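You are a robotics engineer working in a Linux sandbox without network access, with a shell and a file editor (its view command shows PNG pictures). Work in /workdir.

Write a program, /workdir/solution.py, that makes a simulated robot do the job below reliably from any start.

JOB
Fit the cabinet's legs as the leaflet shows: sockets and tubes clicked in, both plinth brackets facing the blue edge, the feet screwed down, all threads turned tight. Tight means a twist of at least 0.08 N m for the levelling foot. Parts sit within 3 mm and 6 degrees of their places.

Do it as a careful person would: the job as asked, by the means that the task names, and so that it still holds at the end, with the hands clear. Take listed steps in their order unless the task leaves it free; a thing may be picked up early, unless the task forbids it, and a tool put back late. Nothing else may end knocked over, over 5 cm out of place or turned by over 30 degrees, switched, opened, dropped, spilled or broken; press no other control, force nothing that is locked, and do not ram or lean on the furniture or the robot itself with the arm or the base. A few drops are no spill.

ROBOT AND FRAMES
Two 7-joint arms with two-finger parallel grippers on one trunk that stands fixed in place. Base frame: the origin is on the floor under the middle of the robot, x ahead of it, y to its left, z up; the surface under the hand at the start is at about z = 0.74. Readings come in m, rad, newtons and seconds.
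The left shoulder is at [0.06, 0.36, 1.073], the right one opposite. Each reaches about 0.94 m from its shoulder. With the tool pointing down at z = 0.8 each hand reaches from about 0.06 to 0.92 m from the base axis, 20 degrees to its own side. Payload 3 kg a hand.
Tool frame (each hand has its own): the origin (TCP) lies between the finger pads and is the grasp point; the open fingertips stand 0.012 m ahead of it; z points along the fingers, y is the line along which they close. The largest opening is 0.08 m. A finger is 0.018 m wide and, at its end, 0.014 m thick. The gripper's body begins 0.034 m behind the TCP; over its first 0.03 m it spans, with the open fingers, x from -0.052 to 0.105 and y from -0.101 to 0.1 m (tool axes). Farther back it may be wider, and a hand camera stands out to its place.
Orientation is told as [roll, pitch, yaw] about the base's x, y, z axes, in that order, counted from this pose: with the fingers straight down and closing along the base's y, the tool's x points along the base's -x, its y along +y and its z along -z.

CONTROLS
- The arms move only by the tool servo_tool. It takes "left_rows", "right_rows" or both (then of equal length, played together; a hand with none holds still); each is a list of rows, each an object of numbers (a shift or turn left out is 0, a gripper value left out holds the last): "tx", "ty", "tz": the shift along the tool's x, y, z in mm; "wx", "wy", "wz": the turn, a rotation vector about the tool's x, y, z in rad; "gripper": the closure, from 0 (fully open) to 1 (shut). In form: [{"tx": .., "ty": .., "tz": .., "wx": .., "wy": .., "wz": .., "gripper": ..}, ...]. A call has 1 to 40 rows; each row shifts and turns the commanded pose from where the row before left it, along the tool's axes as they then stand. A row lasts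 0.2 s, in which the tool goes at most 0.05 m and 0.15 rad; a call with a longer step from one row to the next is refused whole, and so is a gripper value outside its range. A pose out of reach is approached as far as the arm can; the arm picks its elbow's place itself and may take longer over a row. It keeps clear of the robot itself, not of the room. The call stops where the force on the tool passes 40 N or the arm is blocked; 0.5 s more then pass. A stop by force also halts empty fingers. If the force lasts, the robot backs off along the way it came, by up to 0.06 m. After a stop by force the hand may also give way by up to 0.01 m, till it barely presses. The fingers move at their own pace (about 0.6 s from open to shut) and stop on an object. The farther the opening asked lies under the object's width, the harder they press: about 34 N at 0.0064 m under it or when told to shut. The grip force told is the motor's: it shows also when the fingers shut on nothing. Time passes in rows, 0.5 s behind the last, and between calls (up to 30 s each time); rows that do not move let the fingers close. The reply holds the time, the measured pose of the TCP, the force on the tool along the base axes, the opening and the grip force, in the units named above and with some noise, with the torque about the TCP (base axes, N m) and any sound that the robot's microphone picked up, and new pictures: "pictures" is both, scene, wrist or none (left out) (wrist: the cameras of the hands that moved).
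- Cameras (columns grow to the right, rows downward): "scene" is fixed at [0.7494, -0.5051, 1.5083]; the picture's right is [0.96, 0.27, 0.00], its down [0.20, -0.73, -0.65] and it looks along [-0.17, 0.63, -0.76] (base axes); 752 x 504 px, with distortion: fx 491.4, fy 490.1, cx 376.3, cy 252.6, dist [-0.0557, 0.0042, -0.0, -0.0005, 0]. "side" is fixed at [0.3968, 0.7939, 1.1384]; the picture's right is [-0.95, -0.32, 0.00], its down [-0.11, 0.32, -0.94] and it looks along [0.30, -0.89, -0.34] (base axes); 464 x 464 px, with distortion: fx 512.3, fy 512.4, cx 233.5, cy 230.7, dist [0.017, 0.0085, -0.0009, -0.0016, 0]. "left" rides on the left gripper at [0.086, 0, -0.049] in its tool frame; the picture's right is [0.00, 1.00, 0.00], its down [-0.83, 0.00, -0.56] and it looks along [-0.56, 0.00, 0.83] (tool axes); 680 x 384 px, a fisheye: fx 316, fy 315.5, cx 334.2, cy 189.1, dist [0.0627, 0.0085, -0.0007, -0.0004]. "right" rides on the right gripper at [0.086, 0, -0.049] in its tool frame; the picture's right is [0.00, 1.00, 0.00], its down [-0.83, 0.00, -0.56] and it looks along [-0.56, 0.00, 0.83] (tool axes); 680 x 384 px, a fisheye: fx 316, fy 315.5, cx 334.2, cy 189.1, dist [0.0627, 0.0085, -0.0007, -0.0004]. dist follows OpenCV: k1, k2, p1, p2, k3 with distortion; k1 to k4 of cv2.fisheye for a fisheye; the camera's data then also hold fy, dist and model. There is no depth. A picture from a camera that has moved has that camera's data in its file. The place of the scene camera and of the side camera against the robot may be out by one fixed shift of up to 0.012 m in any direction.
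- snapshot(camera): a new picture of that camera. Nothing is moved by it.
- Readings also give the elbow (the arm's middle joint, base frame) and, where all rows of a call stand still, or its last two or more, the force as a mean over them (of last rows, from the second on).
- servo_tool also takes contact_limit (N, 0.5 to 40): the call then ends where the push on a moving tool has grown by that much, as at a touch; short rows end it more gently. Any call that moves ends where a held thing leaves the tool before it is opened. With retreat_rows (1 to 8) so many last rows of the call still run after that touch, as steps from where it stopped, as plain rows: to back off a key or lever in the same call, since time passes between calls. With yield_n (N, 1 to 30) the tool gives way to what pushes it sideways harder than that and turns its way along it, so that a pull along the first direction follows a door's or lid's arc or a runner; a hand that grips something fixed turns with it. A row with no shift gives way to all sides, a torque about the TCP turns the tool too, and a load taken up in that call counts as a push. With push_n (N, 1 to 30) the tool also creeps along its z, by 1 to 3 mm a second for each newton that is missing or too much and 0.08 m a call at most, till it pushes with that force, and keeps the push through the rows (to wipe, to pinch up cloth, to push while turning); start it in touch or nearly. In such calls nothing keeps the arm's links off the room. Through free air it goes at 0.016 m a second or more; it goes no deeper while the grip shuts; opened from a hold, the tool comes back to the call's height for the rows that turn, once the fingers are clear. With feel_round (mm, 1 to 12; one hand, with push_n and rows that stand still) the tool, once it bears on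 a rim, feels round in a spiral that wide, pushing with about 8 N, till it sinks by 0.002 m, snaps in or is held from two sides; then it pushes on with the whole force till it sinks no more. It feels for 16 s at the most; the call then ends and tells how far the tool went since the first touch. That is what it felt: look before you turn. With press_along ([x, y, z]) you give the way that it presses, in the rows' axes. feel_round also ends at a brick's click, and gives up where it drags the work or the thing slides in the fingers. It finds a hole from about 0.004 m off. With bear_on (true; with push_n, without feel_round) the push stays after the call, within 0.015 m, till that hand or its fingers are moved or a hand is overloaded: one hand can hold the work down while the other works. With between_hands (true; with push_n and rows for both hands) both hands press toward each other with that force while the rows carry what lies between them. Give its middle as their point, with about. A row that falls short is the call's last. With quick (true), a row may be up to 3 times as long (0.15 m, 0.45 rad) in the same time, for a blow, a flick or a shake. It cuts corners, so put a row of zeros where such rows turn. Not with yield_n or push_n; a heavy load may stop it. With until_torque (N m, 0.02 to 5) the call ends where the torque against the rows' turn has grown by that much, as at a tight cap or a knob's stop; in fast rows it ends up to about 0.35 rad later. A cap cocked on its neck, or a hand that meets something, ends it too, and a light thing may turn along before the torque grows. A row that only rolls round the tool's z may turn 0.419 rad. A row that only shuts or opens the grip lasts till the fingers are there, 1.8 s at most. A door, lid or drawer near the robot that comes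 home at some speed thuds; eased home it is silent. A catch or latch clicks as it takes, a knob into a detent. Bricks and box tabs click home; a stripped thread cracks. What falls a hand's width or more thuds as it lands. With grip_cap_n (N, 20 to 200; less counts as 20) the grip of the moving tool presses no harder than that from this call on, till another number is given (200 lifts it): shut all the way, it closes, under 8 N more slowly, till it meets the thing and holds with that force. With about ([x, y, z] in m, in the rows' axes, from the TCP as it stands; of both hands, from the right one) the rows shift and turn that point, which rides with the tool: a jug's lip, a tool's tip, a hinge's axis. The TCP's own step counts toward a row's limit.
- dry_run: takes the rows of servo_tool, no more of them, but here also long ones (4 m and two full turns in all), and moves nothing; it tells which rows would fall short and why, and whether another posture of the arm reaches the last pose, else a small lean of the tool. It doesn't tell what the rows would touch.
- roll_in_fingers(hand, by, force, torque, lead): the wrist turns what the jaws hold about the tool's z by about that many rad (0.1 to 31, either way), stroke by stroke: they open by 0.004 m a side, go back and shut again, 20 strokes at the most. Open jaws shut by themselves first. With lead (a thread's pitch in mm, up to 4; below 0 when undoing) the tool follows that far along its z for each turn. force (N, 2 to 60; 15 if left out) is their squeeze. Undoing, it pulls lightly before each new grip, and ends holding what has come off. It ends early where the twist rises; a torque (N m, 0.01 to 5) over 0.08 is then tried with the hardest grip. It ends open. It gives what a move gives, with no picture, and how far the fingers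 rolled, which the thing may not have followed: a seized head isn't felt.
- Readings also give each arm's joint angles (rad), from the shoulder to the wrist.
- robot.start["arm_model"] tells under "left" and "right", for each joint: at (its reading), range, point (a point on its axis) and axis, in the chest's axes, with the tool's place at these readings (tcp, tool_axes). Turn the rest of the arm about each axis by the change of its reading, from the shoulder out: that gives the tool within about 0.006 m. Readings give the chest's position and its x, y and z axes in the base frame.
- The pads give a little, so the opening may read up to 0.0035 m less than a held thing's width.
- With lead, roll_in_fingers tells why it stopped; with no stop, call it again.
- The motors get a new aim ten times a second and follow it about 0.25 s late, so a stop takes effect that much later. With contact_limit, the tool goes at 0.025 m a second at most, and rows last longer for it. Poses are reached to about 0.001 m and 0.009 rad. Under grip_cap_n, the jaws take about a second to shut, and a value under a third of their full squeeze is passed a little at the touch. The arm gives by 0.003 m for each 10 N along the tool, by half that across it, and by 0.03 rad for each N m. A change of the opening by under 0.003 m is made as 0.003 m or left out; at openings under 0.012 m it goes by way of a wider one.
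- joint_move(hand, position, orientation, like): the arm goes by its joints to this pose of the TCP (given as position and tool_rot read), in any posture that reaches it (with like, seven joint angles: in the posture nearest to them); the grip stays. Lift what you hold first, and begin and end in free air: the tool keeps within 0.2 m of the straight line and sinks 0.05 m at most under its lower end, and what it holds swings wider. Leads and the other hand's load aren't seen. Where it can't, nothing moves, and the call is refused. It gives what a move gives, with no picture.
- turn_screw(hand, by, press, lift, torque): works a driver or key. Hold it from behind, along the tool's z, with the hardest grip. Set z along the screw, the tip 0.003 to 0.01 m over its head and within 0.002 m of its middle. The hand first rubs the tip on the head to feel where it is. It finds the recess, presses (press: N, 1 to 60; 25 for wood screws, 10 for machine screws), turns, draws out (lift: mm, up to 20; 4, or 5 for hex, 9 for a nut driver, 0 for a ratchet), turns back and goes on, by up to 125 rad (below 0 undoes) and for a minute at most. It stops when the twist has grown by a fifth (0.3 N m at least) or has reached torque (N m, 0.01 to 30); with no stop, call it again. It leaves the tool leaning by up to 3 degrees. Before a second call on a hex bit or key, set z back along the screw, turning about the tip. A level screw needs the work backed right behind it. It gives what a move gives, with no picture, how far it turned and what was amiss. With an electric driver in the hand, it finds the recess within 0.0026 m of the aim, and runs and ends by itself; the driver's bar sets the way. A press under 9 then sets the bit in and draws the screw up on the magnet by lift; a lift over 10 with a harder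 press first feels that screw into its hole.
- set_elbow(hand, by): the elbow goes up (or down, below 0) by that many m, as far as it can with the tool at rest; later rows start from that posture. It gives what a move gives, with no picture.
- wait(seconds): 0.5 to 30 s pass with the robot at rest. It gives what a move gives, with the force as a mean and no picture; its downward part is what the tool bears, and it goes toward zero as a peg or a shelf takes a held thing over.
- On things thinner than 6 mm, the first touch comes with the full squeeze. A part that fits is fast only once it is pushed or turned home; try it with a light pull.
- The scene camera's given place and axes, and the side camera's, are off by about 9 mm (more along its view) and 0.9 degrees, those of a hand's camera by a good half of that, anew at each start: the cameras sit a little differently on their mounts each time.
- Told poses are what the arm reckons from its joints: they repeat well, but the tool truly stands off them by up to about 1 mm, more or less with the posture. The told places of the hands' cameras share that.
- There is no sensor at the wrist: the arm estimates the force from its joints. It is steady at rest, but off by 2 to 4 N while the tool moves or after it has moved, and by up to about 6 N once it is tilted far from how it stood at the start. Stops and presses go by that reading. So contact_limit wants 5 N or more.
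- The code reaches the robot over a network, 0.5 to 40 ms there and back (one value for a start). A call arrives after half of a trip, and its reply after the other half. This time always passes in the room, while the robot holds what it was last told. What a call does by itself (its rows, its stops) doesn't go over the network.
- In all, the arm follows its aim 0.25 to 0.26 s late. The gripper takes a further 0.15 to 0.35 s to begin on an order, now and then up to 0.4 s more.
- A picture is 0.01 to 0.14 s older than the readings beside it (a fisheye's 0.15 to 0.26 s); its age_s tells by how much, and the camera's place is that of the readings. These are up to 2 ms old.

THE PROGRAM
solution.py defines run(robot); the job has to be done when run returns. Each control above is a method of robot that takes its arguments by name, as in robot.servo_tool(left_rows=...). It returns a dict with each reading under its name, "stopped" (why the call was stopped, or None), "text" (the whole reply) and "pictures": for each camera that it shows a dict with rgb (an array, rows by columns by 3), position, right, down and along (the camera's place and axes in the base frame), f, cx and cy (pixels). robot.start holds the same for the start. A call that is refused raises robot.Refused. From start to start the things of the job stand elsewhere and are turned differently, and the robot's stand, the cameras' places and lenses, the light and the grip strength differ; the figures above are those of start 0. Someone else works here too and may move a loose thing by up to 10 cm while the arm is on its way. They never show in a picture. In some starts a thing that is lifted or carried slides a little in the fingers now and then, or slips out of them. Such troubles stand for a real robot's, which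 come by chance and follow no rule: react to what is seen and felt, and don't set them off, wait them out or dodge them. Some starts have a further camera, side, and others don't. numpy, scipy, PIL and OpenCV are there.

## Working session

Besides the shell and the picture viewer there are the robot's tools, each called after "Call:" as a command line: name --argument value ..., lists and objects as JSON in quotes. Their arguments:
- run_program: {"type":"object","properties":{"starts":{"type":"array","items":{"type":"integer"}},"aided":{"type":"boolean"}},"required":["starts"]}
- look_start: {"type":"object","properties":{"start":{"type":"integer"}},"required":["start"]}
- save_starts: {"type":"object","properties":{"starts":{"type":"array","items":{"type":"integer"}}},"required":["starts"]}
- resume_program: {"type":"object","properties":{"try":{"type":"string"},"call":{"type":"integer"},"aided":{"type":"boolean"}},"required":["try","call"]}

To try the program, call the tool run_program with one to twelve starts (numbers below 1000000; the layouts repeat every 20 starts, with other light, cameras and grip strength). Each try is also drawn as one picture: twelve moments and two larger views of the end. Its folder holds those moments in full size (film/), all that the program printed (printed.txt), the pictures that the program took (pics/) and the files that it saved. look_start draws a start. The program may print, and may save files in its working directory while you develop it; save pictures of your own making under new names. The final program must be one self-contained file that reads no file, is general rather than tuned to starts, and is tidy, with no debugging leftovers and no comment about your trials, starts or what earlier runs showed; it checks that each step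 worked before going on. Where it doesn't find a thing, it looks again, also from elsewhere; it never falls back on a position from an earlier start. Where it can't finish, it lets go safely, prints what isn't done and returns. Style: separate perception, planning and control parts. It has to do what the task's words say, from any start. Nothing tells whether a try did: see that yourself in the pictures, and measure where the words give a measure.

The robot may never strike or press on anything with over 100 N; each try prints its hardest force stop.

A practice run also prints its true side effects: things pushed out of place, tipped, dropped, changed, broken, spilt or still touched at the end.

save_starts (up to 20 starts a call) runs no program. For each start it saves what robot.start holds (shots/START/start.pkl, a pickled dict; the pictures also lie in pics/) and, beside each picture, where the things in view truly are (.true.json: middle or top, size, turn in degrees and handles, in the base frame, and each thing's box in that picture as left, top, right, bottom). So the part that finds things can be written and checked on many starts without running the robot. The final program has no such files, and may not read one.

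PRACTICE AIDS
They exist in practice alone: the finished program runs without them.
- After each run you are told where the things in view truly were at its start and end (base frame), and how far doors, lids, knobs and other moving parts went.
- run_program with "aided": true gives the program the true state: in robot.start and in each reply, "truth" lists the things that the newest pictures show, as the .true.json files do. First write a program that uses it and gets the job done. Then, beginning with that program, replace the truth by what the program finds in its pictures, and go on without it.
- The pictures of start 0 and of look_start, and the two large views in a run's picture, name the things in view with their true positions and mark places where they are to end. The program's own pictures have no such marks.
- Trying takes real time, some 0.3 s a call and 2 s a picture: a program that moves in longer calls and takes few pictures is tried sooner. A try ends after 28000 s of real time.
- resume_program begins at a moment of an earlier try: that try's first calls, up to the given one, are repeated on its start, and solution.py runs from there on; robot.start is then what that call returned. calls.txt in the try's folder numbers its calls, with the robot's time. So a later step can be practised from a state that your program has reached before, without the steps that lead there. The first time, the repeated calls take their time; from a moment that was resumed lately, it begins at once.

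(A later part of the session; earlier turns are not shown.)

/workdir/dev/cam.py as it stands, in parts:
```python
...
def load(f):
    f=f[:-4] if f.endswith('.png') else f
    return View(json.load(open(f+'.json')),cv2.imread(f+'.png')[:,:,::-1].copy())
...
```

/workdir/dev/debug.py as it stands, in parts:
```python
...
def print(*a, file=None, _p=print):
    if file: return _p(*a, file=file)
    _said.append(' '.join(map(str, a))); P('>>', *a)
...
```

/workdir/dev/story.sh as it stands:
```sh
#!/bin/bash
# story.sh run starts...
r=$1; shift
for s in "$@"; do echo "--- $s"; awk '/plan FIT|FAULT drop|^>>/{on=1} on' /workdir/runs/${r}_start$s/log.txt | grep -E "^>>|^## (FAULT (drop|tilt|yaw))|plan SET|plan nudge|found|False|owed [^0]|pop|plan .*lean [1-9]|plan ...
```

```bash
cd /workdir && W=170 dev/story.sh 023 102 103 | awk '{k=$0; gsub(/[-0-9. ]+/,"",k); c[k]++; if (c[k]<=6) print}' | head -90
```

```text
--- 102
## FAULT drop socket 3
>> socket on leg 3: the part slipped out of the fingers
     found socket [569.7 214.9 761.1] tilt 5 true-fit [1.  1.2 1.5] tilt 5 yaw -87.0
  plan FIT take a socket 3.9s right [570.  216.8 784.5] tilt 5 lean 5 skew 0 w 40 
## FAULT drop bracket 18
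>> bracket on leg 1: the part slipped out of the fingers
>> bracket on leg 1: the part slipped out of the fingers
     found bracket [760.1 244.6 757.1] tilt 0 true-fit [-1.1  1.4  0.9] tilt 0 yaw -96.0
     found bracket [ 568.9 -128.   767. ] tilt 28 true-fit [-4.   6.1  4.5] tilt 49 yaw -63.0
>> bracket on leg 1: no way to take a bracket
     found bracket [763.  244.7 772.1] tilt 171 true-fit [-2.   1.2  9.7] tilt 0 yaw -96.0
     found bracket [526.2 -71.7 761.7] tilt 81 true-fit [ 23.9 -45.   18.5] tilt 49 yaw -63.0
>> bracket on leg 1: no way to take a bracket
     found bracket [761.2 244.7 755.6] tilt 0 true-fit [-2.2  1.3  2.4] tilt 0 yaw -96.0
>> bracket on leg 1: no way to take a bracket
== fit bracket leg 1 False owed 0 calls 485 t 1630.8
     found bracket [ 531.1 -116.9  789.8] tilt 148 true-fit [30.2  6.2  2.3] tilt 49 yaw -63.0
>> bracket on leg 2: no way to take a bracket
>> bracket on leg 2: no way to take a bracket
>> bracket on leg 2: no way to take a bracket
== fit bracket leg 2 False owed 0 calls 778 t 2874.0
== fit bracket leg 1 False owed 0 calls 1076 t 4175.4
== fit bracket leg 2 False owed 0 calls 1369 t 5445.9
>> The foot goes back: the right arm fell short of its goal
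     found foot [ 633.  -165.4  827.2] tilt 128 true-fit [ 1.8  1.6 -0.7] tilt 128 yaw 43.0
  plan SET take a foot 11.3s right [ 633.6 -135.6  803.5] tilt 128 lean 23 skew 105 w 21 -> [506.1 288.9 799. ] tilt 90 lean 15
>> The foot goes back: the right arm fell short of its goal
     found foot [ 633.1 -148.5  837.5] tilt 143 true-fit [ 0.9  1.7 -0.2] tilt 142 yaw 49.0
  plan SET take a foot 12.0s left [ 633.1 -125.7  807.2] tilt 143 lean 23 skew 120 w 21 -> [552.4 310.5 817.1] tilt 105 lean 15
     found foot [544.1 300.7 780.8] tilt 73 true-fit [1.9 0.6 0.4] tilt 74 yaw -78.0
  plan FIT take a foot 0.9s left [574.1 321.4 791.6] tilt 73 lean 28 skew 45 w 56 
>> Not done: bracket on leg 1, foot on leg 1, bracket on leg 2, foot on leg 2
--- 103
## FAULT drop socket 9
>> socket on leg 1: the part slipped out of the fingers
     found socket [579.  -12.1 778.2] tilt 29 true-fit [ 0.6 -0.6  1.3] tilt 29 yaw -153.0
  plan FIT take a socket 2.2s left [577.4 -23.4 798.7] tilt 29 lean 29 skew 0 w 40 
>> socket on leg 1: the part slipped out of the fingers
     found socket [577.  -13.4 777.9] tilt 28 true-fit [ 0.7 -0.8  1.4] tilt 28 yaw -153.0
  plan FIT take a socket 2.2s left [574.3 -24.2 798.6] tilt 28 lean 28 skew 0 w 40 
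>> socket on leg 1: the part slipped out of the fingers
     found socket [554.  -33.3 778. ] tilt 28 true-fit [ 0.4 -0.5  1.2] tilt 28 yaw -146.0
  plan FIT take a socket 5.8s left [543.6 -36.5 798.8] tilt 28 lean 28 skew 0 w 40 
## FAULT drop bracket 15
>> bracket on leg 1: the part slipped out of the fingers
>> bracket on leg 1: the bracket is not where it was
== fit bracket leg 1 False owed 0 calls 365 t 1042.4
== fit bracket leg 2 False owed 0 calls 454 t 1384.9
>> The foot goes back: the right arm fell short of its goal
     found foot [ 629.9 -162.   757.6] tilt 0 true-fit [ 0.1 -1.   0.4] tilt 0 yaw -90.0
  plan SET take a foot 9.7s left [ 539.5 -252.   795.8] tilt 0 lean 30 skew 30 w 56 -> [511.9 290.5 779.1] tilt 60 lean 30
## FAULT tilt
     found foot [505.4 291.3 781.9] tilt 74 true-fit [ 1.  -0.9 -0.1] tilt 74 yaw -74.0
  plan FIT take a foot 5.4s left [542.  291.9 792.1] tilt 74 lean 29 skew 45 w 56 
>> Not done: bracket on leg 1, foot on leg 1, bracket on leg 2, foot on leg 2
```

```bash
cd /workdir && W=170 dev/story.sh 023 104 105 | awk '{k=$0; gsub(/[-0-9. ]+/,"",k); c[k]++; if (c[k]<=7) print}' | head -90
```

```text
--- 104
## FAULT drop socket 7
>> socket on leg 4: the part slipped out of the fingers
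     found socket [671.4 296.8 758.5] tilt 29 true-fit [ 0.7 -1.3  2.8] tilt 28 yaw -112.0
>> socket on leg 4: no way to take a socket
     found socket [671.3 296.2 759.8] tilt 29 true-fit [ 0.7 -1.   1.7] tilt 28 yaw -112.0
>> socket on leg 4: no way to take a socket
     found socket [671.4 295.9 759.7] tilt 29 true-fit [ 0.7 -0.6  1.8] tilt 28 yaw -112.0
>> socket on leg 4: no way to take a socket
== fit socket leg 4 False owed 1 calls 128 t 269.2
     found socket [670.6 296.9 760.2] tilt 29 true-fit [ 1.2 -1.1  1.3] tilt 28 yaw -112.0
>> socket on leg 4: no way to take a socket
     found socket [670.2 297.  759.7] tilt 29 true-fit [ 1.7 -1.4  1.8] tilt 28 yaw -112.0
>> socket on leg 4: no way to take a socket
     found socket [670.8 296.4 759.2] tilt 29 true-fit [ 1.1 -0.9  2.3] tilt 28 yaw -112.0
>> socket on leg 4: no way to take a socket
== fit socket leg 4 False owed 1 calls 170 t 362.4
     found socket [670.6 296.6 759. ] tilt 29 true-fit [ 1.3 -1.   2.5] tilt 28 yaw -112.0
## FAULT drop tube 1
>> tube on leg 3: the part slipped out of the fingers
     found tube [ 714.  -161.5  756.1] tilt 0 true-fit [ 1.  -1.5  1.9] tilt 0 yaw -90.0
     entered bracket n=3 sup=0.82 over seat [-0.6 -0.3  0.3] yaw -0.1 true-fit [-1.7 -1.7  1.8] tilt 0 yaw -90.0
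## FAULT drop bracket 0
>> bracket on leg 2: the part slipped out of the fingers
     found bracket [789.7 309.  756.1] tilt 0 true-fit [-1.7 -1.   1.9] tilt 0 yaw -90.0
     entered bracket n=3 sup=0.84 over seat [-0.4  0.1 -0. ] yaw 0.1 true-fit [-2.2 -1.1  2.1] tilt 0 yaw -90.0
## FAULT drop foot 1
>> foot on leg 2: the part slipped out of the fingers
     found foot [ 628.6 -161.6  756.5] tilt 0 true-fit [ 0.4 -1.4  1.5] tilt 0 yaw -89.0
## FAULT tilt
     entered bracket n=3 sup=0.77 over seat [-0.4 -0.1  0.1] yaw -0.6 true-fit [-1.2 -1.2  2. ] tilt 0 yaw -90.0
     entered bracket n=3 sup=0.73 over seat [-1.5 -1.  -0.4] yaw 0.5 true-fit [-2.3 -1.3  2.5] tilt 0 yaw -90.0
>> Not done: socket on leg 4, tube on leg 4, foot on leg 4
--- 105
## FAULT drop socket 0
>> socket on leg 1: the part slipped out of the fingers
## FAULT yaw 16
     entered bracket n=3 sup=0.83 over seat [ 0.3 -0.8 -0.3] yaw 15.5 true-fit [-1.6  0.8  1.2] tilt 0 yaw -74.0
  plan nudge 3.2s right gap 0.08 lean 30
     entered bracket n=3 sup=0.80 over seat [ 1.1 -1.4  0. ] yaw 14.6 true-fit [-1.4  0.4  0.9] tilt 0 yaw -75.0
  plan nudge 2.0s right gap 0.08 lean 30
     entered bracket n=3 sup=0.83 over seat [ 1.2 -1.6  0.1] yaw 13.0 true-fit [-1.5  0.5  0.9] tilt 0 yaw -77.0
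  plan nudge 2.2s right gap 0.08 lean 30
  plan nudge 2.0s right gap 0.08 lean 30
  plan nudge 2.1s right gap 0.08 lean 30
  plan nudge 2.1s right gap 0.08 lean 30
  plan nudge 5.3s left gap 0.08 lean 30
  plan nudge 2.4s left gap 0.08 lean 45
>> bracket on leg 1: the bracket does not lie square
  plan nudge 3.4s left gap 0.08 lean 45
  plan nudge 2.4s left gap 0.08 lean 45
## FAULT yaw 21
  plan nudge 6.1s right gap 0.08 lean 30
  plan nudge 2.0s left gap 0.08 lean 30
>> The foot goes back: the right arm fell short of its goal
     found foot [ 630.2 -163.9  757.5] tilt 0 true-fit [0.8 0.9 0.5] tilt 0 yaw -90.0
  plan SET take a foot 9.6s left [ 539.4 -254.2  795.3] tilt 0 lean 30 skew 30 w 56 -> [511.8 288.3 779.5] tilt 60 lean 30
## FAULT drop foot 3
>> foot on leg 3: the part slipped out of the fingers
>> The foot goes back: the right arm fell short of its goal
     found foot [ 629.6 -165.2  757.4] tilt 0 true-fit [0.4 2.2 0.6] tilt 0 yaw -88.0
>> The foot goes back: the right arm fell short of its goal
     found foot [ 629.9 -164.3  757.3] tilt 0 true-fit [0.1 1.3 0.7] tilt 0 yaw -87.0
>> The foot goes back: the right arm fell short of its goal
     found foot [ 629.5 -164.6  757.3] tilt 0 true-fit [0.5 1.6 0.7] tilt 0 yaw -86.0
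>> The foot goes back: the right arm fell short of its goal
     found foot [ 630.  -164.7  757.2] tilt 0 true-fit [1.  1.7 0.8] tilt 0 yaw -86.0
## FAULT tilt
>> The foot goes back: the right arm fell short of its goal
     found foot [ 633.8 -165.6  826.4] tilt 128 true-fit [ 1.1  1.6 -0. ] tilt 128 yaw 43.0
  plan SET take a foot 13.5s right [ 634.2 -135.6  802.7] tilt 128 lean 23 skew 105 w 21 -> [506.7 288.3 799.5] tilt 90 lean 15
>> The foot goes back: the right arm fell short of its goal
  plan SET take a foot 12.8s right [ 634.6 -135.6  802.9] tilt 128 lean 23 skew 105 w 21 -> [506.7 288.3 799.5] tilt 90 lean 15
  plan SET take a foot 13.6s right [ 635.8 -147.2  796.3] tilt 91 lean 16 skew 75 w 32 -> [511.8 288.3 779.5] tilt 60 lean 15
  plan SET take a foot 12.8s right [ 635.8 -146.   796.3] tilt 91 lean 16 skew 75 w 32 -> [511.8 288.3 779.5] tilt 60 lean 15
## FAULT tilt
  plan FIT take a foot 14.9s left [543.3 289.  792.1] tilt 74 lean 29 skew 45 w 56 
>> foot on leg 2: no way to take a foot
>> foot on leg 2: no way to take a foot
>> foot on leg 2: no way to take a foot
== fit foot leg 2 False owed 0 calls 1853 t 6063.5
>> foot on leg 2: no way to take a foot
>> foot on leg 2: no way to take a foot
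>> foot on leg 2: no way to take a foot
== fit foot leg 2 False owed 0 calls 2147 t 7119.6
>> Not done: foot on leg 2
```

```bash
cd /workdir && grep -m1 -B14 -A4 "foot goes back" runs/023_start103/log.txt | cut -c1-260; echo; grep -m1 -B8 -A2 "foot goes back" runs/023_start105/log.txt | cut -c1-260; echo; for s in 100 101 102 103 104 105; do grep -B1 "slipped out" runs/023_start$s/log.txt | grep "left the tool" | cut -c1-250; done
```

```text
2194.6 l screw<screw_down       p=[754.3 150.4 916.1] r=[   0.2    0.2 -165.6] F=[-0.6 -0.7  0.4] g=69.8 q=[ 0.6 -0.4  1.1 -2.4]  the twist at the wrist rose to the torque asked for 
2207.8 l screw<screw_down       p=[754.2 150.5 916.2] r=[   0.     0.2 -177.1] F=[-0.3 -0.5  0.5] g=71.0 q=[ 0.6 -0.5  1.1 -2.6]  the twist at the wrist rose to the torque asked for 
2209.0 l set_gap<screw_down     p=[754.2 150.5 916.2] r=[   0.     0.2 -177.1] F=[-0.2 -0.3  0.5] g=80.0 q=[ 0.6 -0.5  1.1 -2.6]   
2210.5 l screw_down<advance     p=[753.3 150.3 975.9] r=[   0.     0.2 -177.1] F=[-1.8 -0.6  0.3] g=80.0 q=[ 0.6 -0.4  1.2 -2.6]   PIC
     entered foot n=1 sup=0.98 over seat [-0.1  0.3  0.8] yaw 137.0 true-fit [ 0.4 -1.1  0.1] tilt 0 yaw -75.0
== fit foot leg 4 True owed 0 calls 666 t 2210.5
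2216.2 l park<make_way          p=[ 439.5  479.5 1073.2] r=[-0.1 -0.1  0. ] F=[-1.3 -0.1  0.6] g=80.0 q=[ 0.3  0.2  1.1 -0.4]   
  plan FIT take a foot 6.4s right [ 629.3 -162.5  795.5] tilt 0 lean 0 skew 0 w 56 
2219.4 r move<approach          p=[ 629.1 -165.6  883.6] r=[-0.1  0.4 60.1] F=[-0.3  1.3 -2. ] g=80.0 q=[-2.1 -0.8  0.9 -0.2]   PIC
     sight_part foot d=[ 0.2 -0.6  0. ] rot=[-0.  0.  0.] sup=0.94 true-fit [0.5 0.  0.5] tilt 0 yaw -90.0
2220.3 r settle_at<approach     p=[ 628.8 -164.5  871.4] r=[-0.1 -0.1 59.9] F=[-1.3 -0.2 -1.8] g=80.0 q=[-2.1 -0.8  0.9 -0.2]   
2223.0 r creep<approach         p=[ 629.2 -164.1  826.2] r=[ 0.  -0.1 59.9] F=[ 0.5  0.3 -1.1] g=80.0 q=[-2.2 -0.9  0.8 -0.2]   
2224.7 r close_on<pick          p=[ 629.2 -164.2  826.3] r=[ 0.  -0.1 59.9] F=[ 0.4  0.3 -1.1] g=55.4 q=[-2.2 -0.9  0.8 -0.2]   
2227.9 r move<carry             p=[742.7 -60.8 975.9] r=[ 0.  0. 60.] F=[-1.1  0.8 -1.8] g=55.4 q=[-1.7 -1.2  1.6 -0.2]   PIC
>> The foot goes back: the right arm fell short of its goal
2229.9 r move<carry             p=[ 628.5 -163.5  866.6] r=[ 0.1  0.  60.1] F=[ 0.1  1.2 -2.4] g=55.4 q=[-1.7 -1.3  1.3  0. ]   PIC
     sight_hold foot d=[-1.1 -0.3  0.4] rot=[-0.2  0.7  0. ] sup=0.72 true-fit [0.9 0.5 0.9] tilt 0 yaw -90.0 0.7s
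2233.2 r creep<set_down         p=[ 629.5 -163.8  826.2] r=[-0.2 -0.1 59.5] F=[ 0.  -0.6 -1.9] g=55.4 q=[-1.8 -1.4  1.3  0. ]  stopped in row 10 (right hand): the force on the tool changed by as much as was asked; the commanded pose now  
2234.3 r set_gap<let_go         p=[ 629.5 -163.8  826.2] r=[-0.2 -0.1 59.5] F=[ 0.  -0.5 -1.9] g=78.4 q=[-1.8 -1.4  1.3  0. ]   

1179.4 r move<approach          p=[ 631.4 -163.   887.8] r=[ 0.1  0.3 60. ] F=[-1.1 -1.9  1. ] g=80.0 q=[-1.9 -1.   1.1 -0.1]   PIC
     sight_part foot d=[-0.8  0.3  0. ] rot=[0. 0. 0.] sup=0.98 true-fit [1.4 0.7 0.4] tilt 0 yaw -90.0
1180.5 r settle_at<approach     p=[ 631.5 -163.1  872.3] r=[ 0.  -0.3 60. ] F=[-0.3 -2.2  3.6] g=80.0 q=[-2.  -1.   1.  -0.1]   
1181.4 r settle_at<approach     p=[ 630.2 -162.4  872.1] r=[ 0.1  0.3 60. ] F=[ 0.7 -2.2  2.4] g=80.0 q=[-2.  -1.   1.  -0.1]   
1183.9 r creep<approach         p=[ 630.7 -161.5  827.3] r=[-0.4 -0.1 60. ] F=[-3.2 -2.6  1.5] g=80.0 q=[-2.1 -1.1  1.  -0.1]   
1185.5 r close_on<pick          p=[ 630.7 -161.4  827.2] r=[-0.4 -0.1 60. ] F=[-3.2 -2.6  1.6] g=55.4 q=[-2.1 -1.1  1.  -0.1]   
## FAULT slide [ 1.1  0.  -1.8] [0.  6.8 0. ]
1188.8 r move<carry             p=[730.2 -73.4 976.7] r=[-0.1  5.3 60. ] F=[-2.4 -0.4  1.1] g=55.4 q=[-1.6 -1.3  1.7 -0.2]   PIC
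>> The foot goes back: the right arm fell short of its goal
1190.8 r move<carry             p=[ 630.8 -162.8  868.9] r=[-0.3  6.4 59.9] F=[-1.6 -1.9  1.5] g=55.4 q=[-1.7 -1.4  1.5  0. ]   PIC
     sight_hold foot d=[ -6.1 -11.2   3.2] rot=[-7.5  4.3 -0.1] sup=0.85 true-fit [ 1.9  3.3 -0.3] tilt 7 yaw -90.0 0.7s

 970.0 l move<carry             p=[750.6 241.2 875.1] r=[ 0.1 -0.3  0. ] F=[-1.1 -0.2 -0.9] g=10.6 q=[ 0.7 -0.6  1.   0.5]  stopped in row 8 (left hand): the held thing left the tool; the commanded pose is now the measured one PIC
 193.2 l move<carry             p=[576.2 -31.8 838.7] r=[  1.6  23.4 -91.8] F=[-0.4  0.8 -0.7] g=0.0 q=[ 0.7 -0.9  1.3 -0.4]  stopped in row 4 (left hand): the held thing left the tool; the commanded pose is now the measured one PIC
 222.7 l move<carry             p=[573.3 -33.8 838.9] r=[  3.5  20.7 -94.7] F=[0.3 0.3 0.6] g=0.0 q=[ 0.7 -0.9  1.2 -0.4]  stopped in row 4 (left hand): the held thing left the tool; the commanded pose is now the measured one PIC
```

```bash
cd /workdir && grep -A95 "FAULT yaw 18" runs/023_start101/log.txt | grep -v -E "look_round|set_gap" | cut -c1-200 | head -75
```

```text
## FAULT yaw 18
1264.1 l creep<lead_in          p=[576.3 -49.7 847.6] r=[ 0.2  0.4 17.7] F=[1.4 1.5 2.9] g=39.2 q=[ 0.4 -0.4  0.8  1.2]   
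1266.7 l let_go<lead_in         p=[575.9 -49.7 907.8] r=[ 0.2  0.4 17.8] F=[-1.9 -0.5  0.3] g=63.3 q=[ 0.4 -0.3  0.9  1.2]   PIC
     entered bracket n=1 sup=0.87 over seat [ 0.5  0.2 -1.1] yaw 18.1 true-fit [-3.6 -0.4  2.4] tilt 0 yaw -72.0
     entered bracket n=3 sup=0.80 over seat [-0.4 -0.2  0.5] yaw 18.4 true-fit [-2.7 -0.   0.8] tilt 0 yaw -72.0
1281.2 l park<make_way          p=[ 438.7  480.  1071.1] r=[-0.3 -0.4  0.1] F=[ 0.1 -1.5  0.9] g=79.9 q=[ 0.3  0.2  1.1 -0.5]   
  plan nudge 6.7s right gap 0.08 lean 30
1284.5 r move<nudge             p=[470.2 -54.4 881.8] r=[  0.4 -30.  -30.6] F=[ 0.8 -0.9 -0.2] g=79.9 q=[-0.1 -1.   0.6  2.1]   
1287.6 r creep<nudge            p=[494.  -70.8 830.8] r=[ -0.2 -29.9 -29.8] F=[-0.3  1.2  0.5] g=79.9 q=[-0.4 -1.   0.4  2.1]   
1288.6 r settle_at<nudge        p=[493.9 -70.6 830.1] r=[ -0.2 -29.9 -29.7] F=[-0.3  0.4  0. ] g=79.9 q=[-0.5 -0.9  0.4  2.1]   
1291.1 r creep<nudge            p=[511.1 -69.5 830. ] r=[  0.1 -30.3 -29.8] F=[-1.6  1.2 -0.2] g=79.9 q=[-0.5 -0.9  0.4  2. ]   
1293.6 r nudge<square           p=[468.5 -56.1 881.7] r=[  0.2 -29.8 -30.4] F=[1.  0.3 1. ] g=79.9 q=[-0.4 -0.9  0.5  2. ]   
     entered bracket n=3 sup=0.85 over seat [-0.2 -0.8 -0.1] yaw 17.0 true-fit [-2.9  0.5  1.4] tilt 0 yaw -73.0
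  plan nudge 2.3s right gap 0.08 lean 30
1305.1 r move<nudge             p=[468.2 -55.8 881.4] r=[  0.4 -29.8 -30.3] F=[-0.1  1.  -0.5] g=79.9 q=[-0.5 -0.9  0.5  2. ]   
1308.4 r creep<nudge            p=[494.5 -70.7 829.7] r=[ -0.1 -30.2 -30. ] F=[0.1 0.5 1.5] g=79.9 q=[-0.5 -0.9  0.4  2.1]   
1309.4 r settle_at<nudge        p=[494.4 -70.6 829.8] r=[ -0.1 -30.2 -30. ] F=[0.2 0.5 1.4] g=79.9 q=[-0.5 -0.9  0.4  2.1]   
1312.1 r creep<nudge            p=[511.5 -70.3 828.7] r=[ -0.1 -29.8 -29.3] F=[-2.4  1.7  0.5] g=79.9 q=[-0.5 -0.9  0.4  2. ]   
1314.6 r nudge<square           p=[469.7 -56.5 880.7] r=[  0.  -29.9 -30.1] F=[2.4 0.5 0.8] g=79.9 q=[-0.5 -0.9  0.5  2. ]   
     entered bracket n=3 sup=0.82 over seat [ 0.1 -0.4 -0.6] yaw 18.3 true-fit [-3.1  0.1  1.9] tilt 0 yaw -71.0
  plan nudge 2.3s right gap 0.08 lean 30
1326.1 r move<nudge             p=[468.4 -54.9 881.1] r=[  0.2 -29.8 -29.9] F=[1.8 0.4 1.2] g=79.9 q=[-0.5 -0.9  0.5  2. ]   
1329.4 r creep<nudge            p=[494.4 -70.5 829.1] r=[  0.1 -30.2 -30. ] F=[0.8 0.6 0.4] g=79.9 q=[-0.6 -0.9  0.4  2. ]   
1330.3 r settle_at<nudge        p=[494.3 -70.4 829.2] r=[  0.1 -30.2 -30. ] F=[0.8 0.6 0.4] g=79.9 q=[-0.6 -0.9  0.4  2. ]   
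1333.5 r creep<nudge            p=[513.1 -67.7 828.4] r=[ -0.3 -29.7 -29.5] F=[-0.6  1.   1.3] g=79.9 q=[-0.5 -0.8  0.4  2. ]  stopped in row 12 (right hand): the force on the tool changed by as much 
1336.0 r nudge<square           p=[468.8 -55.7 880.3] r=[  0.  -30.1 -30.1] F=[ 0.6 -0.4  0.9] g=79.9 q=[-0.6 -0.8  0.5  2. ]   
     entered bracket n=3 sup=0.86 over seat [ 0.3 -1.4  0.7] yaw 12.8 true-fit [-2.4  1.1  0.6] tilt 0 yaw -77.0
  plan nudge 2.1s right gap 0.08 lean 30
1347.4 r move<nudge             p=[468.4 -55.6 882.3] r=[  0.2 -30.1 -30.1] F=[0.1 0.8 0.8] g=79.9 q=[-0.6 -0.8  0.5  2. ]   
1350.7 r creep<nudge            p=[494.9 -71.7 829.3] r=[  0.2 -30.  -30.1] F=[ 0.8  1.1 -0.4] g=79.9 q=[-0.7 -0.7  0.3  1.9]   
1351.7 r settle_at<nudge        p=[494.9 -71.6 830.2] r=[ -0.4 -29.9 -29.8] F=[-0.5  0.3  0.5] g=79.9 q=[-0.7 -0.7  0.3  1.9]   
1355.0 r creep<nudge            p=[514.3 -68.4 830.2] r=[  0.1 -29.7 -29. ] F=[-1.3  1.1 -0.3] g=79.9 q=[-0.8 -0.6  0.3  1.8]  stopped in row 13 (right hand): the force on the tool changed by as much 
1357.5 r nudge<square           p=[469.6 -56.7 881.3] r=[  0.1 -30.2 -30.3] F=[0.8 0.4 0.5] g=79.9 q=[-1.  -0.6  0.4  1.8]   
     entered bracket n=3 sup=0.82 over seat [ 0.6 -1.5 -0.3] yaw 8.8 true-fit [-2.6  1.2  1.6] tilt 0 yaw -81.0
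  plan nudge 2.4s right gap 0.08 lean 30
1369.2 r move<nudge             p=[469.  -56.7 881. ] r=[  0.3 -29.9 -30.2] F=[0.1 0.  0.3] g=79.9 q=[-1.  -0.5  0.4  1.8]   
1372.3 r creep<nudge            p=[494.1 -71.9 829.2] r=[ -0.3 -29.8 -29.9] F=[0.5 0.7 0.2] g=79.9 q=[-0.9 -0.4  0.3  1.7]   
1373.2 r settle_at<nudge        p=[495.4 -71.7 829.3] r=[  0.2 -30.3 -30.2] F=[ 0.6 -0.1  1.1] g=79.9 q=[-0.9 -0.4  0.2  1.7]   
1376.3 r creep<nudge            p=[514.1 -68.3 829.6] r=[  0.  -30.1 -29.3] F=[-2.   4.1 -0.7] g=79.9 q=[-0.8 -0.4  0.2  1.7]  stopped in row 13 (right hand): the force on the tool changed by as much 
1378.8 r nudge<square           p=[469.7 -58.5 880.9] r=[  0.1 -29.6 -30.8] F=[ 0.5 -0.5 -0.7] g=79.9 q=[-1.  -0.5  0.4  1.8]   
     entered bracket n=3 sup=0.83 over seat [ 0.7 -1.4 -0.1] yaw 9.9 true-fit [-2.8  1.2  1.4] tilt 0 yaw -80.0
  plan nudge 2.2s right gap 0.08 lean 30
1390.2 r move<nudge             p=[469.3 -57.2 880.7] r=[  0.1 -30.  -29.7] F=[0.2 0.3 0.2] g=79.9 q=[-1.1 -0.4  0.4  1.7]   
1393.3 r creep<nudge            p=[494.7 -71.3 829.8] r=[  0.1 -30.  -30.2] F=[0.3 0.2 1. ] g=79.9 q=[-0.9 -0.4  0.2  1.7]   
1394.3 r settle_at<nudge        p=[495.5 -71.8 829.6] r=[  0.1 -30.  -30.2] F=[0.6 0.4 1.3] g=79.9 q=[-0.9 -0.4  0.2  1.7]   
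1397.5 r creep<nudge            p=[514.1 -68.3 830.2] r=[  0.  -29.8 -29.4] F=[-1.8  2.1 -1.3] g=79.9 q=[-0.9 -0.3  0.2  1.6]  stopped in row 13 (right hand): the force on the tool changed by as much 
1400.0 r nudge<square           p=[470.5 -58.9 880.1] r=[  0.  -29.8 -30.4] F=[ 1.2  0.2 -0.9] g=79.9 q=[-1.1 -0.4  0.4  1.7]   
     entered bracket n=3 sup=0.83 over seat [ 0.6 -2.1  0.1] yaw 4.4 true-fit [-2.7  0.8  1.2] tilt 0 yaw -85.0
  plan nudge 2.9s right gap 0.08 lean 30
1411.7 r move<nudge             p=[469.2 -57.5 881.2] r=[  0.3 -30.  -29.9] F=[-0.4 -0.2  0.3] g=79.9 q=[-1.1 -0.4  0.4  1.7]   
1414.8 r creep<nudge            p=[495.1 -72.1 829.3] r=[ -0.4 -30.  -29.7] F=[0.2 1.1 1.3] g=79.9 q=[-0.9 -0.3  0.2  1.6]   
1415.7 r settle_at<nudge        p=[495.  -72.  829.3] r=[  0.2 -30.  -30.5] F=[0.  0.3 2.4] g=79.9 q=[-0.9 -0.3  0.2  1.6]   
1419.1 r creep<nudge            p=[515.8 -71.  829.8] r=[  0.1 -29.8 -29.3] F=[0.2 0.8 1.2] g=79.9 q=[-0.9 -0.3  0.2  1.6]  stopped in row 14 (right hand): the force on the tool changed by as much as 
1421.8 r nudge<square           p=[469.3 -57.9 880.5] r=[ -0.4 -30.2 -30.3] F=[-0.4  0.1  0.2] g=79.9 q=[-1.1 -0.3  0.4  1.7]   
     entered bracket n=3 sup=0.84 over seat [ 0.7 -2.  -0.4] yaw -9.9 true-fit [-2.7  1.7  1.7] tilt 0 yaw -99.0
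1435.0 r park<make_way          p=[ 440.  -477.9 1071.5] r=[-0.1  0.1  0.1] F=[0.9 1.  0.3] g=79.9 q=[-1.  -0.8  1.4  0.3]   
  plan nudge 5.5s left gap 0.08 lean 30
1438.7 l move<nudge             p=[476.3 -30.7 881. ] r=[ -0.1 -30.   15.2] F=[-0.7  0.7  0.9] g=79.9 q=[2.1 0.4 0.3 1. ]   
1442.0 l creep<nudge            p=[507.6 -21.8 828.9] r=[  0.  -30.1  14.7] F=[ 0.1 -0.1  2.4] g=79.9 q=[2.2 0.4 0.2 0.9]   
1442.9 l settle_at<nudge        p=[507.2 -22.8 830.1] r=[  0.  -30.   15.2] F=[0.4 0.6 1.7] g=79.9 q=[2.2 0.4 0.2 0.9]   
1443.8 l settle_at<nudge        p=[506.9 -22.1 829.3] r=[  0.  -30.   15.2] F=[0.2 0.4 2.1] g=79.9 q=[2.2 0.4 0.2 0.9]   
1446.3 l creep<nudge            p=[523.6 -22.9 829.4] r=[  0.  -30.   14.5] F=[-2.1 -0.7  2.8] g=79.9 q=[2.3 0.4 0.2 0.9]   
1448.9 l nudge<square           p=[479.1 -29.4 881.5] r=[  0.  -30.   15.1] F=[0.2 1.5 1. ] g=79.9 q=[2.1 0.4 0.3 1. ]   
     entered bracket n=3 sup=0.87 over seat [ 1.3 -0.8  0.2] yaw -7.4 true-fit [-3.4  1.5  1.1] tilt 0 yaw -97.0
>> bracket on leg 1: the bracket does not lie square
1460.9 l creep<release          p=[ 549.    -4.1 1029.8] r=[ -0.1  -7.4 -59.6] F=[ 0.  -0.5  0.1] g=79.9 q=[ 2.3  0.3  0.9 -0.6]   
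```

```bash
cd /workdir && grep -h "left the tool" runs/019*/log.txt | cut -c1-170; python3 - <<'EOF'
import glob,re,numpy as np,pickle
s=pickle.load(open('/workdir/shots/0/start.pkl','rb'))
print(np.round(s['arm_model']['left']['range'],2).tolist())
for f in sorted(glob.glob('/workdir/runs/019*/log.txt')+glob.glob('/workdir/runs/023*/log.txt')):
    o=[]
    for side in 'lr':
        q=np.array([[float(x) for x in m.split()] for m in re.findall(r'^ *[0-9.]+ %s .* q=\[([^]]*)\]'%side,open(f).read(),re.M)])
        o.append('%s q3 %.1f..%.1f q5 %.1f..%.1f'%(side,q[:,0].min(),q[:,0].max(),q[:,1].min(),q[:,1].max()))
    print(f.split('/')[-2],*o)
EOF
```

```text
 160.9 l move<carry             p=[572.9 155.3 870.4] r=[ 0.2 -0.1  0.3] F=[ 0.7 -0.5  0. ] g=29.8 q=[ 0.7 -0.5  0.7  0.7]  stopped in row 8 (left hand): the held thing l
 259.2 r move<carry             p=[ 725.3 -133.7  899.6] r=[-0.1  0.1 23.4] F=[-0.4  0.1  0.4] g=0.0 q=[ 0.1 -0.1  0.9 -0. ]  stopped in row 5 (right hand): the held thin
 413.8 l move<carry             p=[617.3 214.6 928.2] r=[ 0.  -0.1  0.5] F=[ 1.3 -0.6 -0.1] g=0.0 q=[ 0.5 -0.2  0.8  0.4]  stopped in row 8 (left hand): the held thing le
 507.2 l move<carry             p=[762.4 289.3 852.8] r=[-0.1  0.3 -0.1] F=[1.4 1.  1.3] g=0.0 q=[ 0.4 -0.3  0.9  0.3]  stopped in row 5 (left hand): the held thing left 
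 205.0 l move<carry             p=[548.1 315.4 844.4] r=[0.2 0.1 6.4] F=[-2.1  3.1  0.7] g=4.3 q=[ 0.5 -0.3  0.5  0.4]  stopped in row 5 (left hand): the held thing left 
 908.8 r move<carry             p=[ 629.2 -251.2  964.6] r=[ 0.1 -0.2  6.3] F=[-0.6  1.1 -1. ] g=1.3 q=[ 0.1 -0.   0.8  0.1] thud, thud, thud stopped in row 4 (right hand
[[-2.86, 2.86], [-1.73, 1.73], [-2.86, 2.86], [0.1, 3.04], [-2.86, 2.86], [-0.58, 3.12], [-3.65, 2.08]]
019_start20 l q3 -0.1..0.9 q5 -0.8..0.3 r q3 -0.4..0.3 q5 -0.3..0.2
019_start21 l q3 0.2..0.9 q5 -0.8..0.3 r q3 -0.3..0.3 q5 -0.2..0.2
019_start22 l q3 0.3..0.9 q5 -0.9..0.4 r q3 -0.3..0.4 q5 -0.3..0.2
019_start23 l q3 0.2..0.8 q5 -0.8..0.3 r q3 -0.3..0.4 q5 -0.3..0.2
019_start24 l q3 0.2..1.7 q5 -0.9..0.5 r q3 -0.4..0.4 q5 -0.3..0.2
019_start25 l q3 0.2..0.8 q5 -0.8..0.3 r q3 -0.5..0.3 q5 -0.3..0.2
019_start26 l q3 -0.9..1.6 q5 -0.8..0.7 r q3 -0.5..0.3 q5 -0.3..0.3
019_start27 l q3 0.2..0.8 q5 -0.8..0.3 r q3 -0.4..0.3 q5 -0.3..0.2
019_start28 l q3 0.1..0.8 q5 -0.8..0.3 r q3 -0.3..0.4 q5 -0.3..0.2
019_start29 l q3 -0.2..0.8 q5 -0.7..0.2 r q3 -0.4..0.6 q5 -0.4..0.2
019_start30 l q3 0.2..0.8 q5 -0.8..0.3 r q3 -0.3..0.4 q5 -0.3..0.2
019_start31 l q3 0.2..0.9 q5 -0.9..0.3 r q3 -0.3..0.3 q5 -0.3..0.2
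023_start100 l q3 -0.1..0.9 q5 -0.8..0.3 r q3 -0.5..0.4 q5 -0.3..0.2
023_start101 l q3 0.1..2.5 q5 -0.9..1.7 r q3 -2.5..0.3 q5 -1.7..1.3
023_start102 l q3 -0.1..2.5 q5 -1.1..1.5 r q3 -2.3..0.4 q5 -1.6..0.5
023_start103 l q3 -0.9..2.5 q5 -1.0..1.0 r q3 -2.2..0.5 q5 -1.4..0.6
023_start104 l q3 -0.1..2.3 q5 -0.8..0.9 r q3 -0.5..0.4 q5 -0.3..0.2
023_start105 l q3 0.2..2.5 q5 -0.6..1.8 r q3 -2.5..0.6 q5 -1.6..1.0
```

```bash
cd /workdir && python3 - <<'EOF'
import cv2,glob,numpy as np
a=cv2.imread('start0/pics/000_side.png'); print(a.shape)
fs=sorted(glob.glob('runs/023_start100/film/*')); print(fs)
EOF
```

```text
(464, 464, 3)
['runs/023_start100/film/00_0s.png', 'runs/023_start100/film/01_26s.png', 'runs/023_start100/film/02_55s.png', 'runs/023_start100/film/03_133s.png', 'runs/023_start100/film/04_174s.png', 'runs/023_start100/film/05_221s.png', 'runs/023_start100/film/06_280s.png', 'runs/023_start100/film/07_357s.png', 'runs/023_start100/film/08_457s.png', 'runs/023_start100/film/09_656s.png', 'runs/023_start100/film/10_921s.png', 'runs/023_start100/film/11_1127s.png']
```

```bash
cd /workdir && grep -n -E "FAULT|^>>|found|find_parts|recheck bracket|sight_part bracket|plan " runs/023_start102/log.txt | awk -F: '$1>330' | sed -n '1,200p' | grep -A60 -m1 "FAULT drop bracket" | cut -c1-180 | head -64
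```

```text
(no output)
```

View /workdir/runs/023_start102/film.png

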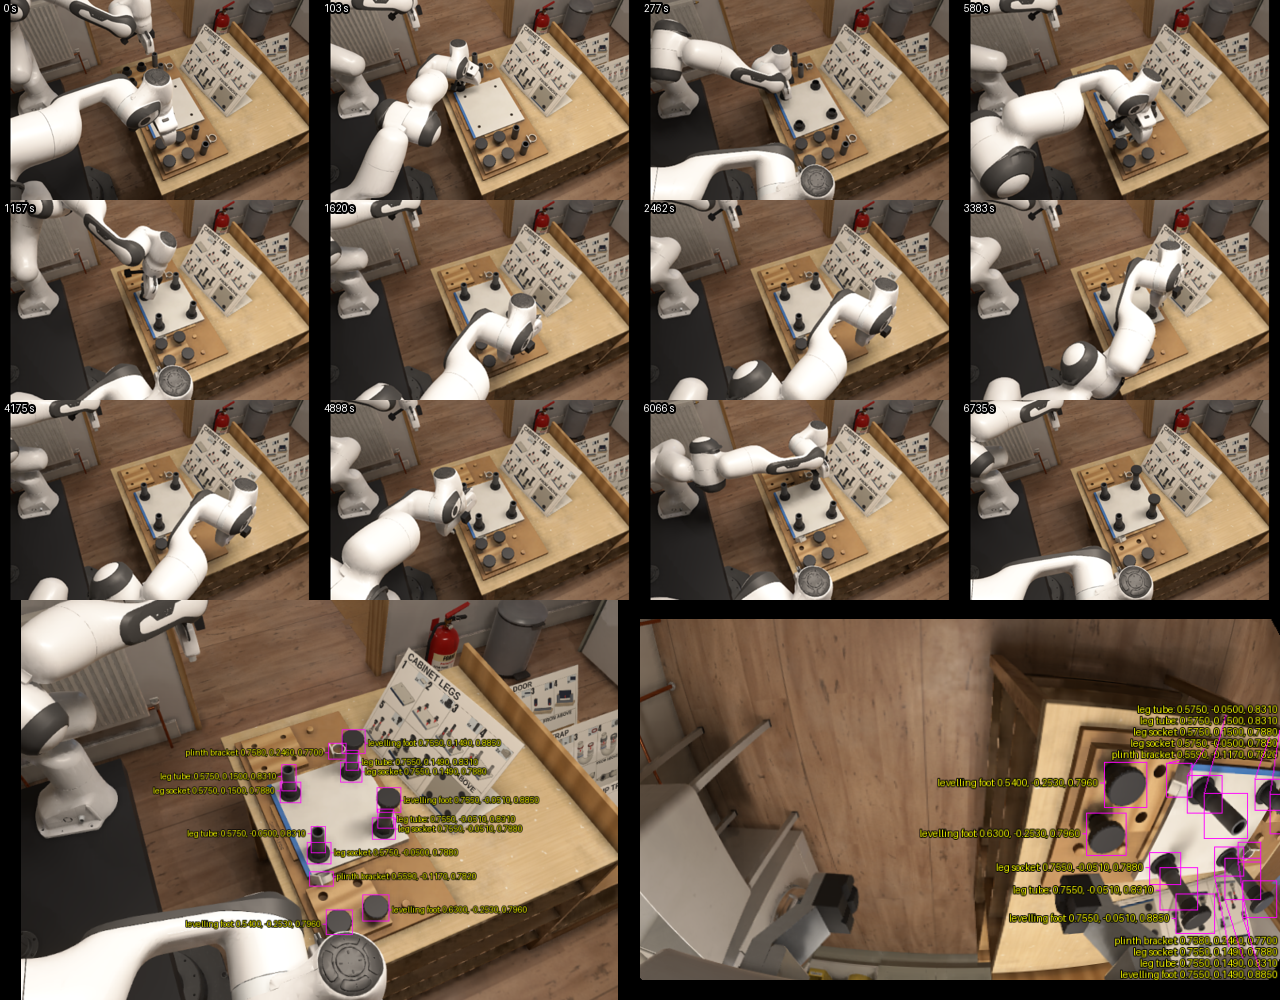

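```bash
cd /workdir && grep -E "FAULT|^>>|found|find_parts|recheck bracket|sight_part bracket|plan |dry" runs/023_start102/log.txt | grep -A46 -m1 "FAULT drop bracket" | cut -c1-170
```

```text
## FAULT drop bracket 18
>> bracket on leg 1: the part slipped out of the fingers
  find_parts fallen 4 {'bracket': 1} [573.5 -51.3 774.9] 11.5s
  find_parts fallen 8 {'bracket': 1} [513.8  48.7 774.9] 14.3s
  find_parts fallen 11 {'bracket': 1} [663.8  48.7 774.9] 14.9s
  find_parts fallen 11 {'bracket': 1} [ 513.8 -201.3  774.9] 19.4s
  find_parts fallen 12 {'bracket': 1} [ 663.8 -201.3  774.9] 21.6s
  find_parts fallen 9 {'bracket': 1} [813.8  48.7 774.9] 10.0s
  find_parts fallen 11 {'bracket': 1} [ 813.8 -201.3  774.9] 14.9s
  find_parts fallen 11 {'bracket': 1} [513.8 298.7 774.9] 19.9s
  find_parts fallen 11 {'bracket': 1} [ 513.8 -401.3  774.9] 18.5s
     recheck bracket d=[ 0.8  0.2 -0.2] rot=[0.  0.  0.5] sup=0.92 true-fit [-1.7  1.1  1.7] tilt 0 yaw -90.0
  find_parts fallen 12 {'bracket': 1} [663.8 298.7 774.9] 29.3s
  find_parts fallen 12 {'bracket': 1} [ 663.8 -401.3  774.9] 21.7s
     recheck bracket d=[-0.2  0.1  0.6] rot=[0. 0. 0.] sup=0.89 true-fit [-1.5  1.1  1.2] tilt 0 yaw -90.0
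  find_parts fallen 11 {'bracket': 1} [813.8 298.7 774.9] 14.6s
  find_parts fallen 11 {'bracket': 1} [ 813.8 -401.3  774.9] 17.9s
  find_parts fallen 11 {'bracket': 1} [513.8 498.7 774.9] 19.6s
  find_parts fallen 12 {'bracket': 1} [663.8 498.7 774.9] 14.2s
     recheck bracket d=[-0.1  0.  -0.1] rot=[0.  0.  0.1] sup=0.90 true-fit [-1.4  1.   1.2] tilt 0 yaw -90.0
  find_parts fallen 11 {'bracket': 1} [813.8 498.7 774.9] 14.2s
  plan FIT take a bracket 11.9s left [789.4 307.  768.8] tilt 0 lean 0 skew 0 w 41 
     sight_part bracket d=[0.3 0.7 0. ] rot=[ 0.   0.  -0.1] sup=0.84 true-fit [-1.8  0.3  1.2] tilt 0 yaw -90.0
>> bracket on leg 1: the part slipped out of the fingers
  find_parts fallen 3 {'bracket': 2} [750.6 241.2 774.9] 7.7s
     found bracket [760.1 244.6 757.1] tilt 0 true-fit [-1.1  1.4  0.9] tilt 0 yaw -96.0
     recheck bracket d=[-0.3 -0.2 -0.1] rot=[ 0.  0. -0.] sup=0.87 true-fit [-0.9  1.5  1. ] tilt 0 yaw -96.0
  find_parts fallen 7 {'bracket': 1} [663.8 298.7 774.9] 14.9s
  find_parts fallen 9 {'bracket': 1} [813.8  48.7 774.9] 13.4s
  find_parts fallen 11 {'bracket': 1} [663.8  48.7 774.9] 24.1s
  find_parts fallen 11 {'bracket': 1} [513.8 298.7 774.9] 16.5s
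  find_parts fallen 11 {'bracket': 1} [813.8 498.7 774.9] 13.1s
  find_parts fallen 12 {'bracket': 1} [663.8 498.7 774.9] 16.1s
  find_parts fallen 12 {'bracket': 1} [513.8  48.7 774.9] 19.3s
     found bracket [ 568.9 -128.   767. ] tilt 28 true-fit [-4.   6.1  4.5] tilt 49 yaw -63.0
>> bracket on leg 1: no way to take a bracket
  find_parts fallen 3 {'bracket': 2} [507.4 133.7 774.9] 14.2s
     found bracket [763.  244.7 772.1] tilt 171 true-fit [-2.   1.2  9.7] tilt 0 yaw -96.0
     found bracket [526.2 -71.7 761.7] tilt 81 true-fit [ 23.9 -45.   18.5] tilt 49 yaw -63.0
>> bracket on leg 1: no way to take a bracket
  find_parts fallen 3 {'bracket': 2} [495.2 217.8 774.9] 12.1s
     found bracket [761.2 244.7 755.6] tilt 0 true-fit [-2.2  1.3  2.4] tilt 0 yaw -96.0
  find_parts fallen 7 {'bracket': 1} [513.8  48.7 774.9] 15.5s
     recheck bracket d=[-1.3 -0.3  1.1] rot=[ 0.   0.  -0.3] sup=0.88 true-fit [-0.9  1.6  1.3] tilt 0 yaw -96.0
  find_parts fallen 11 {'bracket': 1} [663.8 298.7 774.9] 19.8s
  find_parts fallen 11 {'bracket': 1} [663.8  48.7 774.9] 18.9s
  find_parts fallen 11 {'bracket': 1} [513.8 498.7 774.9] 20.6s
```

```bash
cd /workdir && grep -E "FAULT|^>>|found|find_parts|recheck bracket|sight_part bracket|plan |dry" runs/023_start103/log.txt | grep -A30 -m1 "FAULT drop bracket" | cut -c1-170; grep -E "sight_part foot.*sup=0.[0-4]" runs/023_start101/log.txt | head -3; ls runs/023_start102/pics | wc -l;  ls runs/023_start102/pics | tail -3; du -sh runs; df -h /workdir | tail -1
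```

```text
## FAULT drop bracket 15
>> bracket on leg 1: the part slipped out of the fingers
  find_parts fallen 4 {'bracket': 1} [604.8 -72.3 774.9] 7.9s
     found bracket [635.4 -96.6 774.9] tilt 0 true-fit [-1.4 -0.4  1.1] tilt 0 yaw -91.0
  plan FIT take a bracket 7.9s left [790.  308.4 768.5] tilt 0 lean 0 skew 0 w 41 
     sight_part bracket d=[0. 0. 0.] rot=[0. 0. 0.] sup=0.00 true-fit [-22.  -58.4   1.5] tilt 0 yaw -76.0
>> bracket on leg 1: the bracket is not where it was
     recheck bracket d=[2.2 0.9 2.6] rot=[ 0.   0.  -0.1] sup=0.02 true-fit [-24.2 -59.3  -1.1] tilt 0 yaw -76.0
  find_parts fallen 3 {'bracket': 1} [789.2 309.7 774.9] 2.5s
     found bracket [769.6 251.3 757.7] tilt 0 true-fit [-1.6 -1.3  0.3] tilt 0 yaw -76.0
>> bracket on leg 1: no way to take a bracket
  find_parts fallen 3 {'bracket': 2} [759.  393.  774.9] 12.5s
     found bracket [769.6 251.2 757.5] tilt 0 true-fit [-1.6 -1.2  0.5] tilt 0 yaw -76.0
     recheck bracket d=[ 0.6  0.2 -0.1] rot=[ 0.   0.  -0.2] sup=0.82 true-fit [-2.2 -1.5  0.5] tilt 0 yaw -76.0
  find_parts fallen 6 {'bracket': 1} [814.7 300.4 774.9] 11.6s
  find_parts fallen 9 {'bracket': 1} [814.7 500.4 774.9] 15.5s
     recheck bracket d=[-0.3 -0.  -0.2] rot=[0.  0.  0.3] sup=0.83 true-fit [-1.9 -1.4  0.8] tilt 0 yaw -76.0
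  find_parts fallen 12 {'bracket': 1} [664.7 300.4 774.9] 15.8s
  find_parts fallen 12 {'bracket': 1} [664.7 500.4 774.9] 27.0s
  find_parts fallen 11 {'bracket': 1} [514.7 300.4 774.9] 21.3s
  find_parts fallen 11 {'bracket': 1} [514.7 500.4 774.9] 21.5s
  find_parts fallen 10 {'bracket': 1} [814.7  50.4 774.9] 15.2s
  find_parts fallen 11 {'bracket': 1} [664.7  50.4 774.9] 16.3s
  find_parts fallen 12 {'bracket': 1} [514.7  50.4 774.9] 14.9s
     found bracket [636.1 -96.7 775.5] tilt 0 true-fit [-2.1 -0.3  0.5] tilt 0 yaw -91.0
>> bracket on leg 1: no way to take a bracket
  find_parts fallen 3 {'bracket': 2} [508.3 138.7 774.9] 14.6s
     found bracket [773.4 251.3 771.6] tilt 169 true-fit [-3.3 -0.4 10.2] tilt 0 yaw -76.0
  find_parts fallen 6 {'bracket': 1} [514.7 300.4 774.9] 15.5s
  find_parts fallen 9 {'bracket': 1} [664.7  50.4 774.9] 15.9s
     recheck bracket d=[-3.  -0.1  2. ] rot=[1.4 0.9 1. ] sup=0.70 true-fit [-0.1 -0.6  8.2] tilt 0 yaw -76.0
     sight_part foot d=[2. 0. 0.] rot=[ 0.  0. -0.] sup=0.39 true-fit [-2.3  1.8  1.3] tilt 0 yaw -90.0
     sight_part foot d=[1.8 0.7 0. ] rot=[ 0.  0. -0.] sup=0.35 true-fit [-2.5  1.5  1.3] tilt 0 yaw -90.0
     sight_part foot d=[1.8 0.8 0. ] rot=[ 0.  0. -0.] sup=0.37 true-fit [-2.3  1.5  1.3] tilt 0 yaw -90.0
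1450
995_right.png
997_right.json
997_right.png
2.6G	runs
/dev/vda        252G  4.1G   78G   5% /
```

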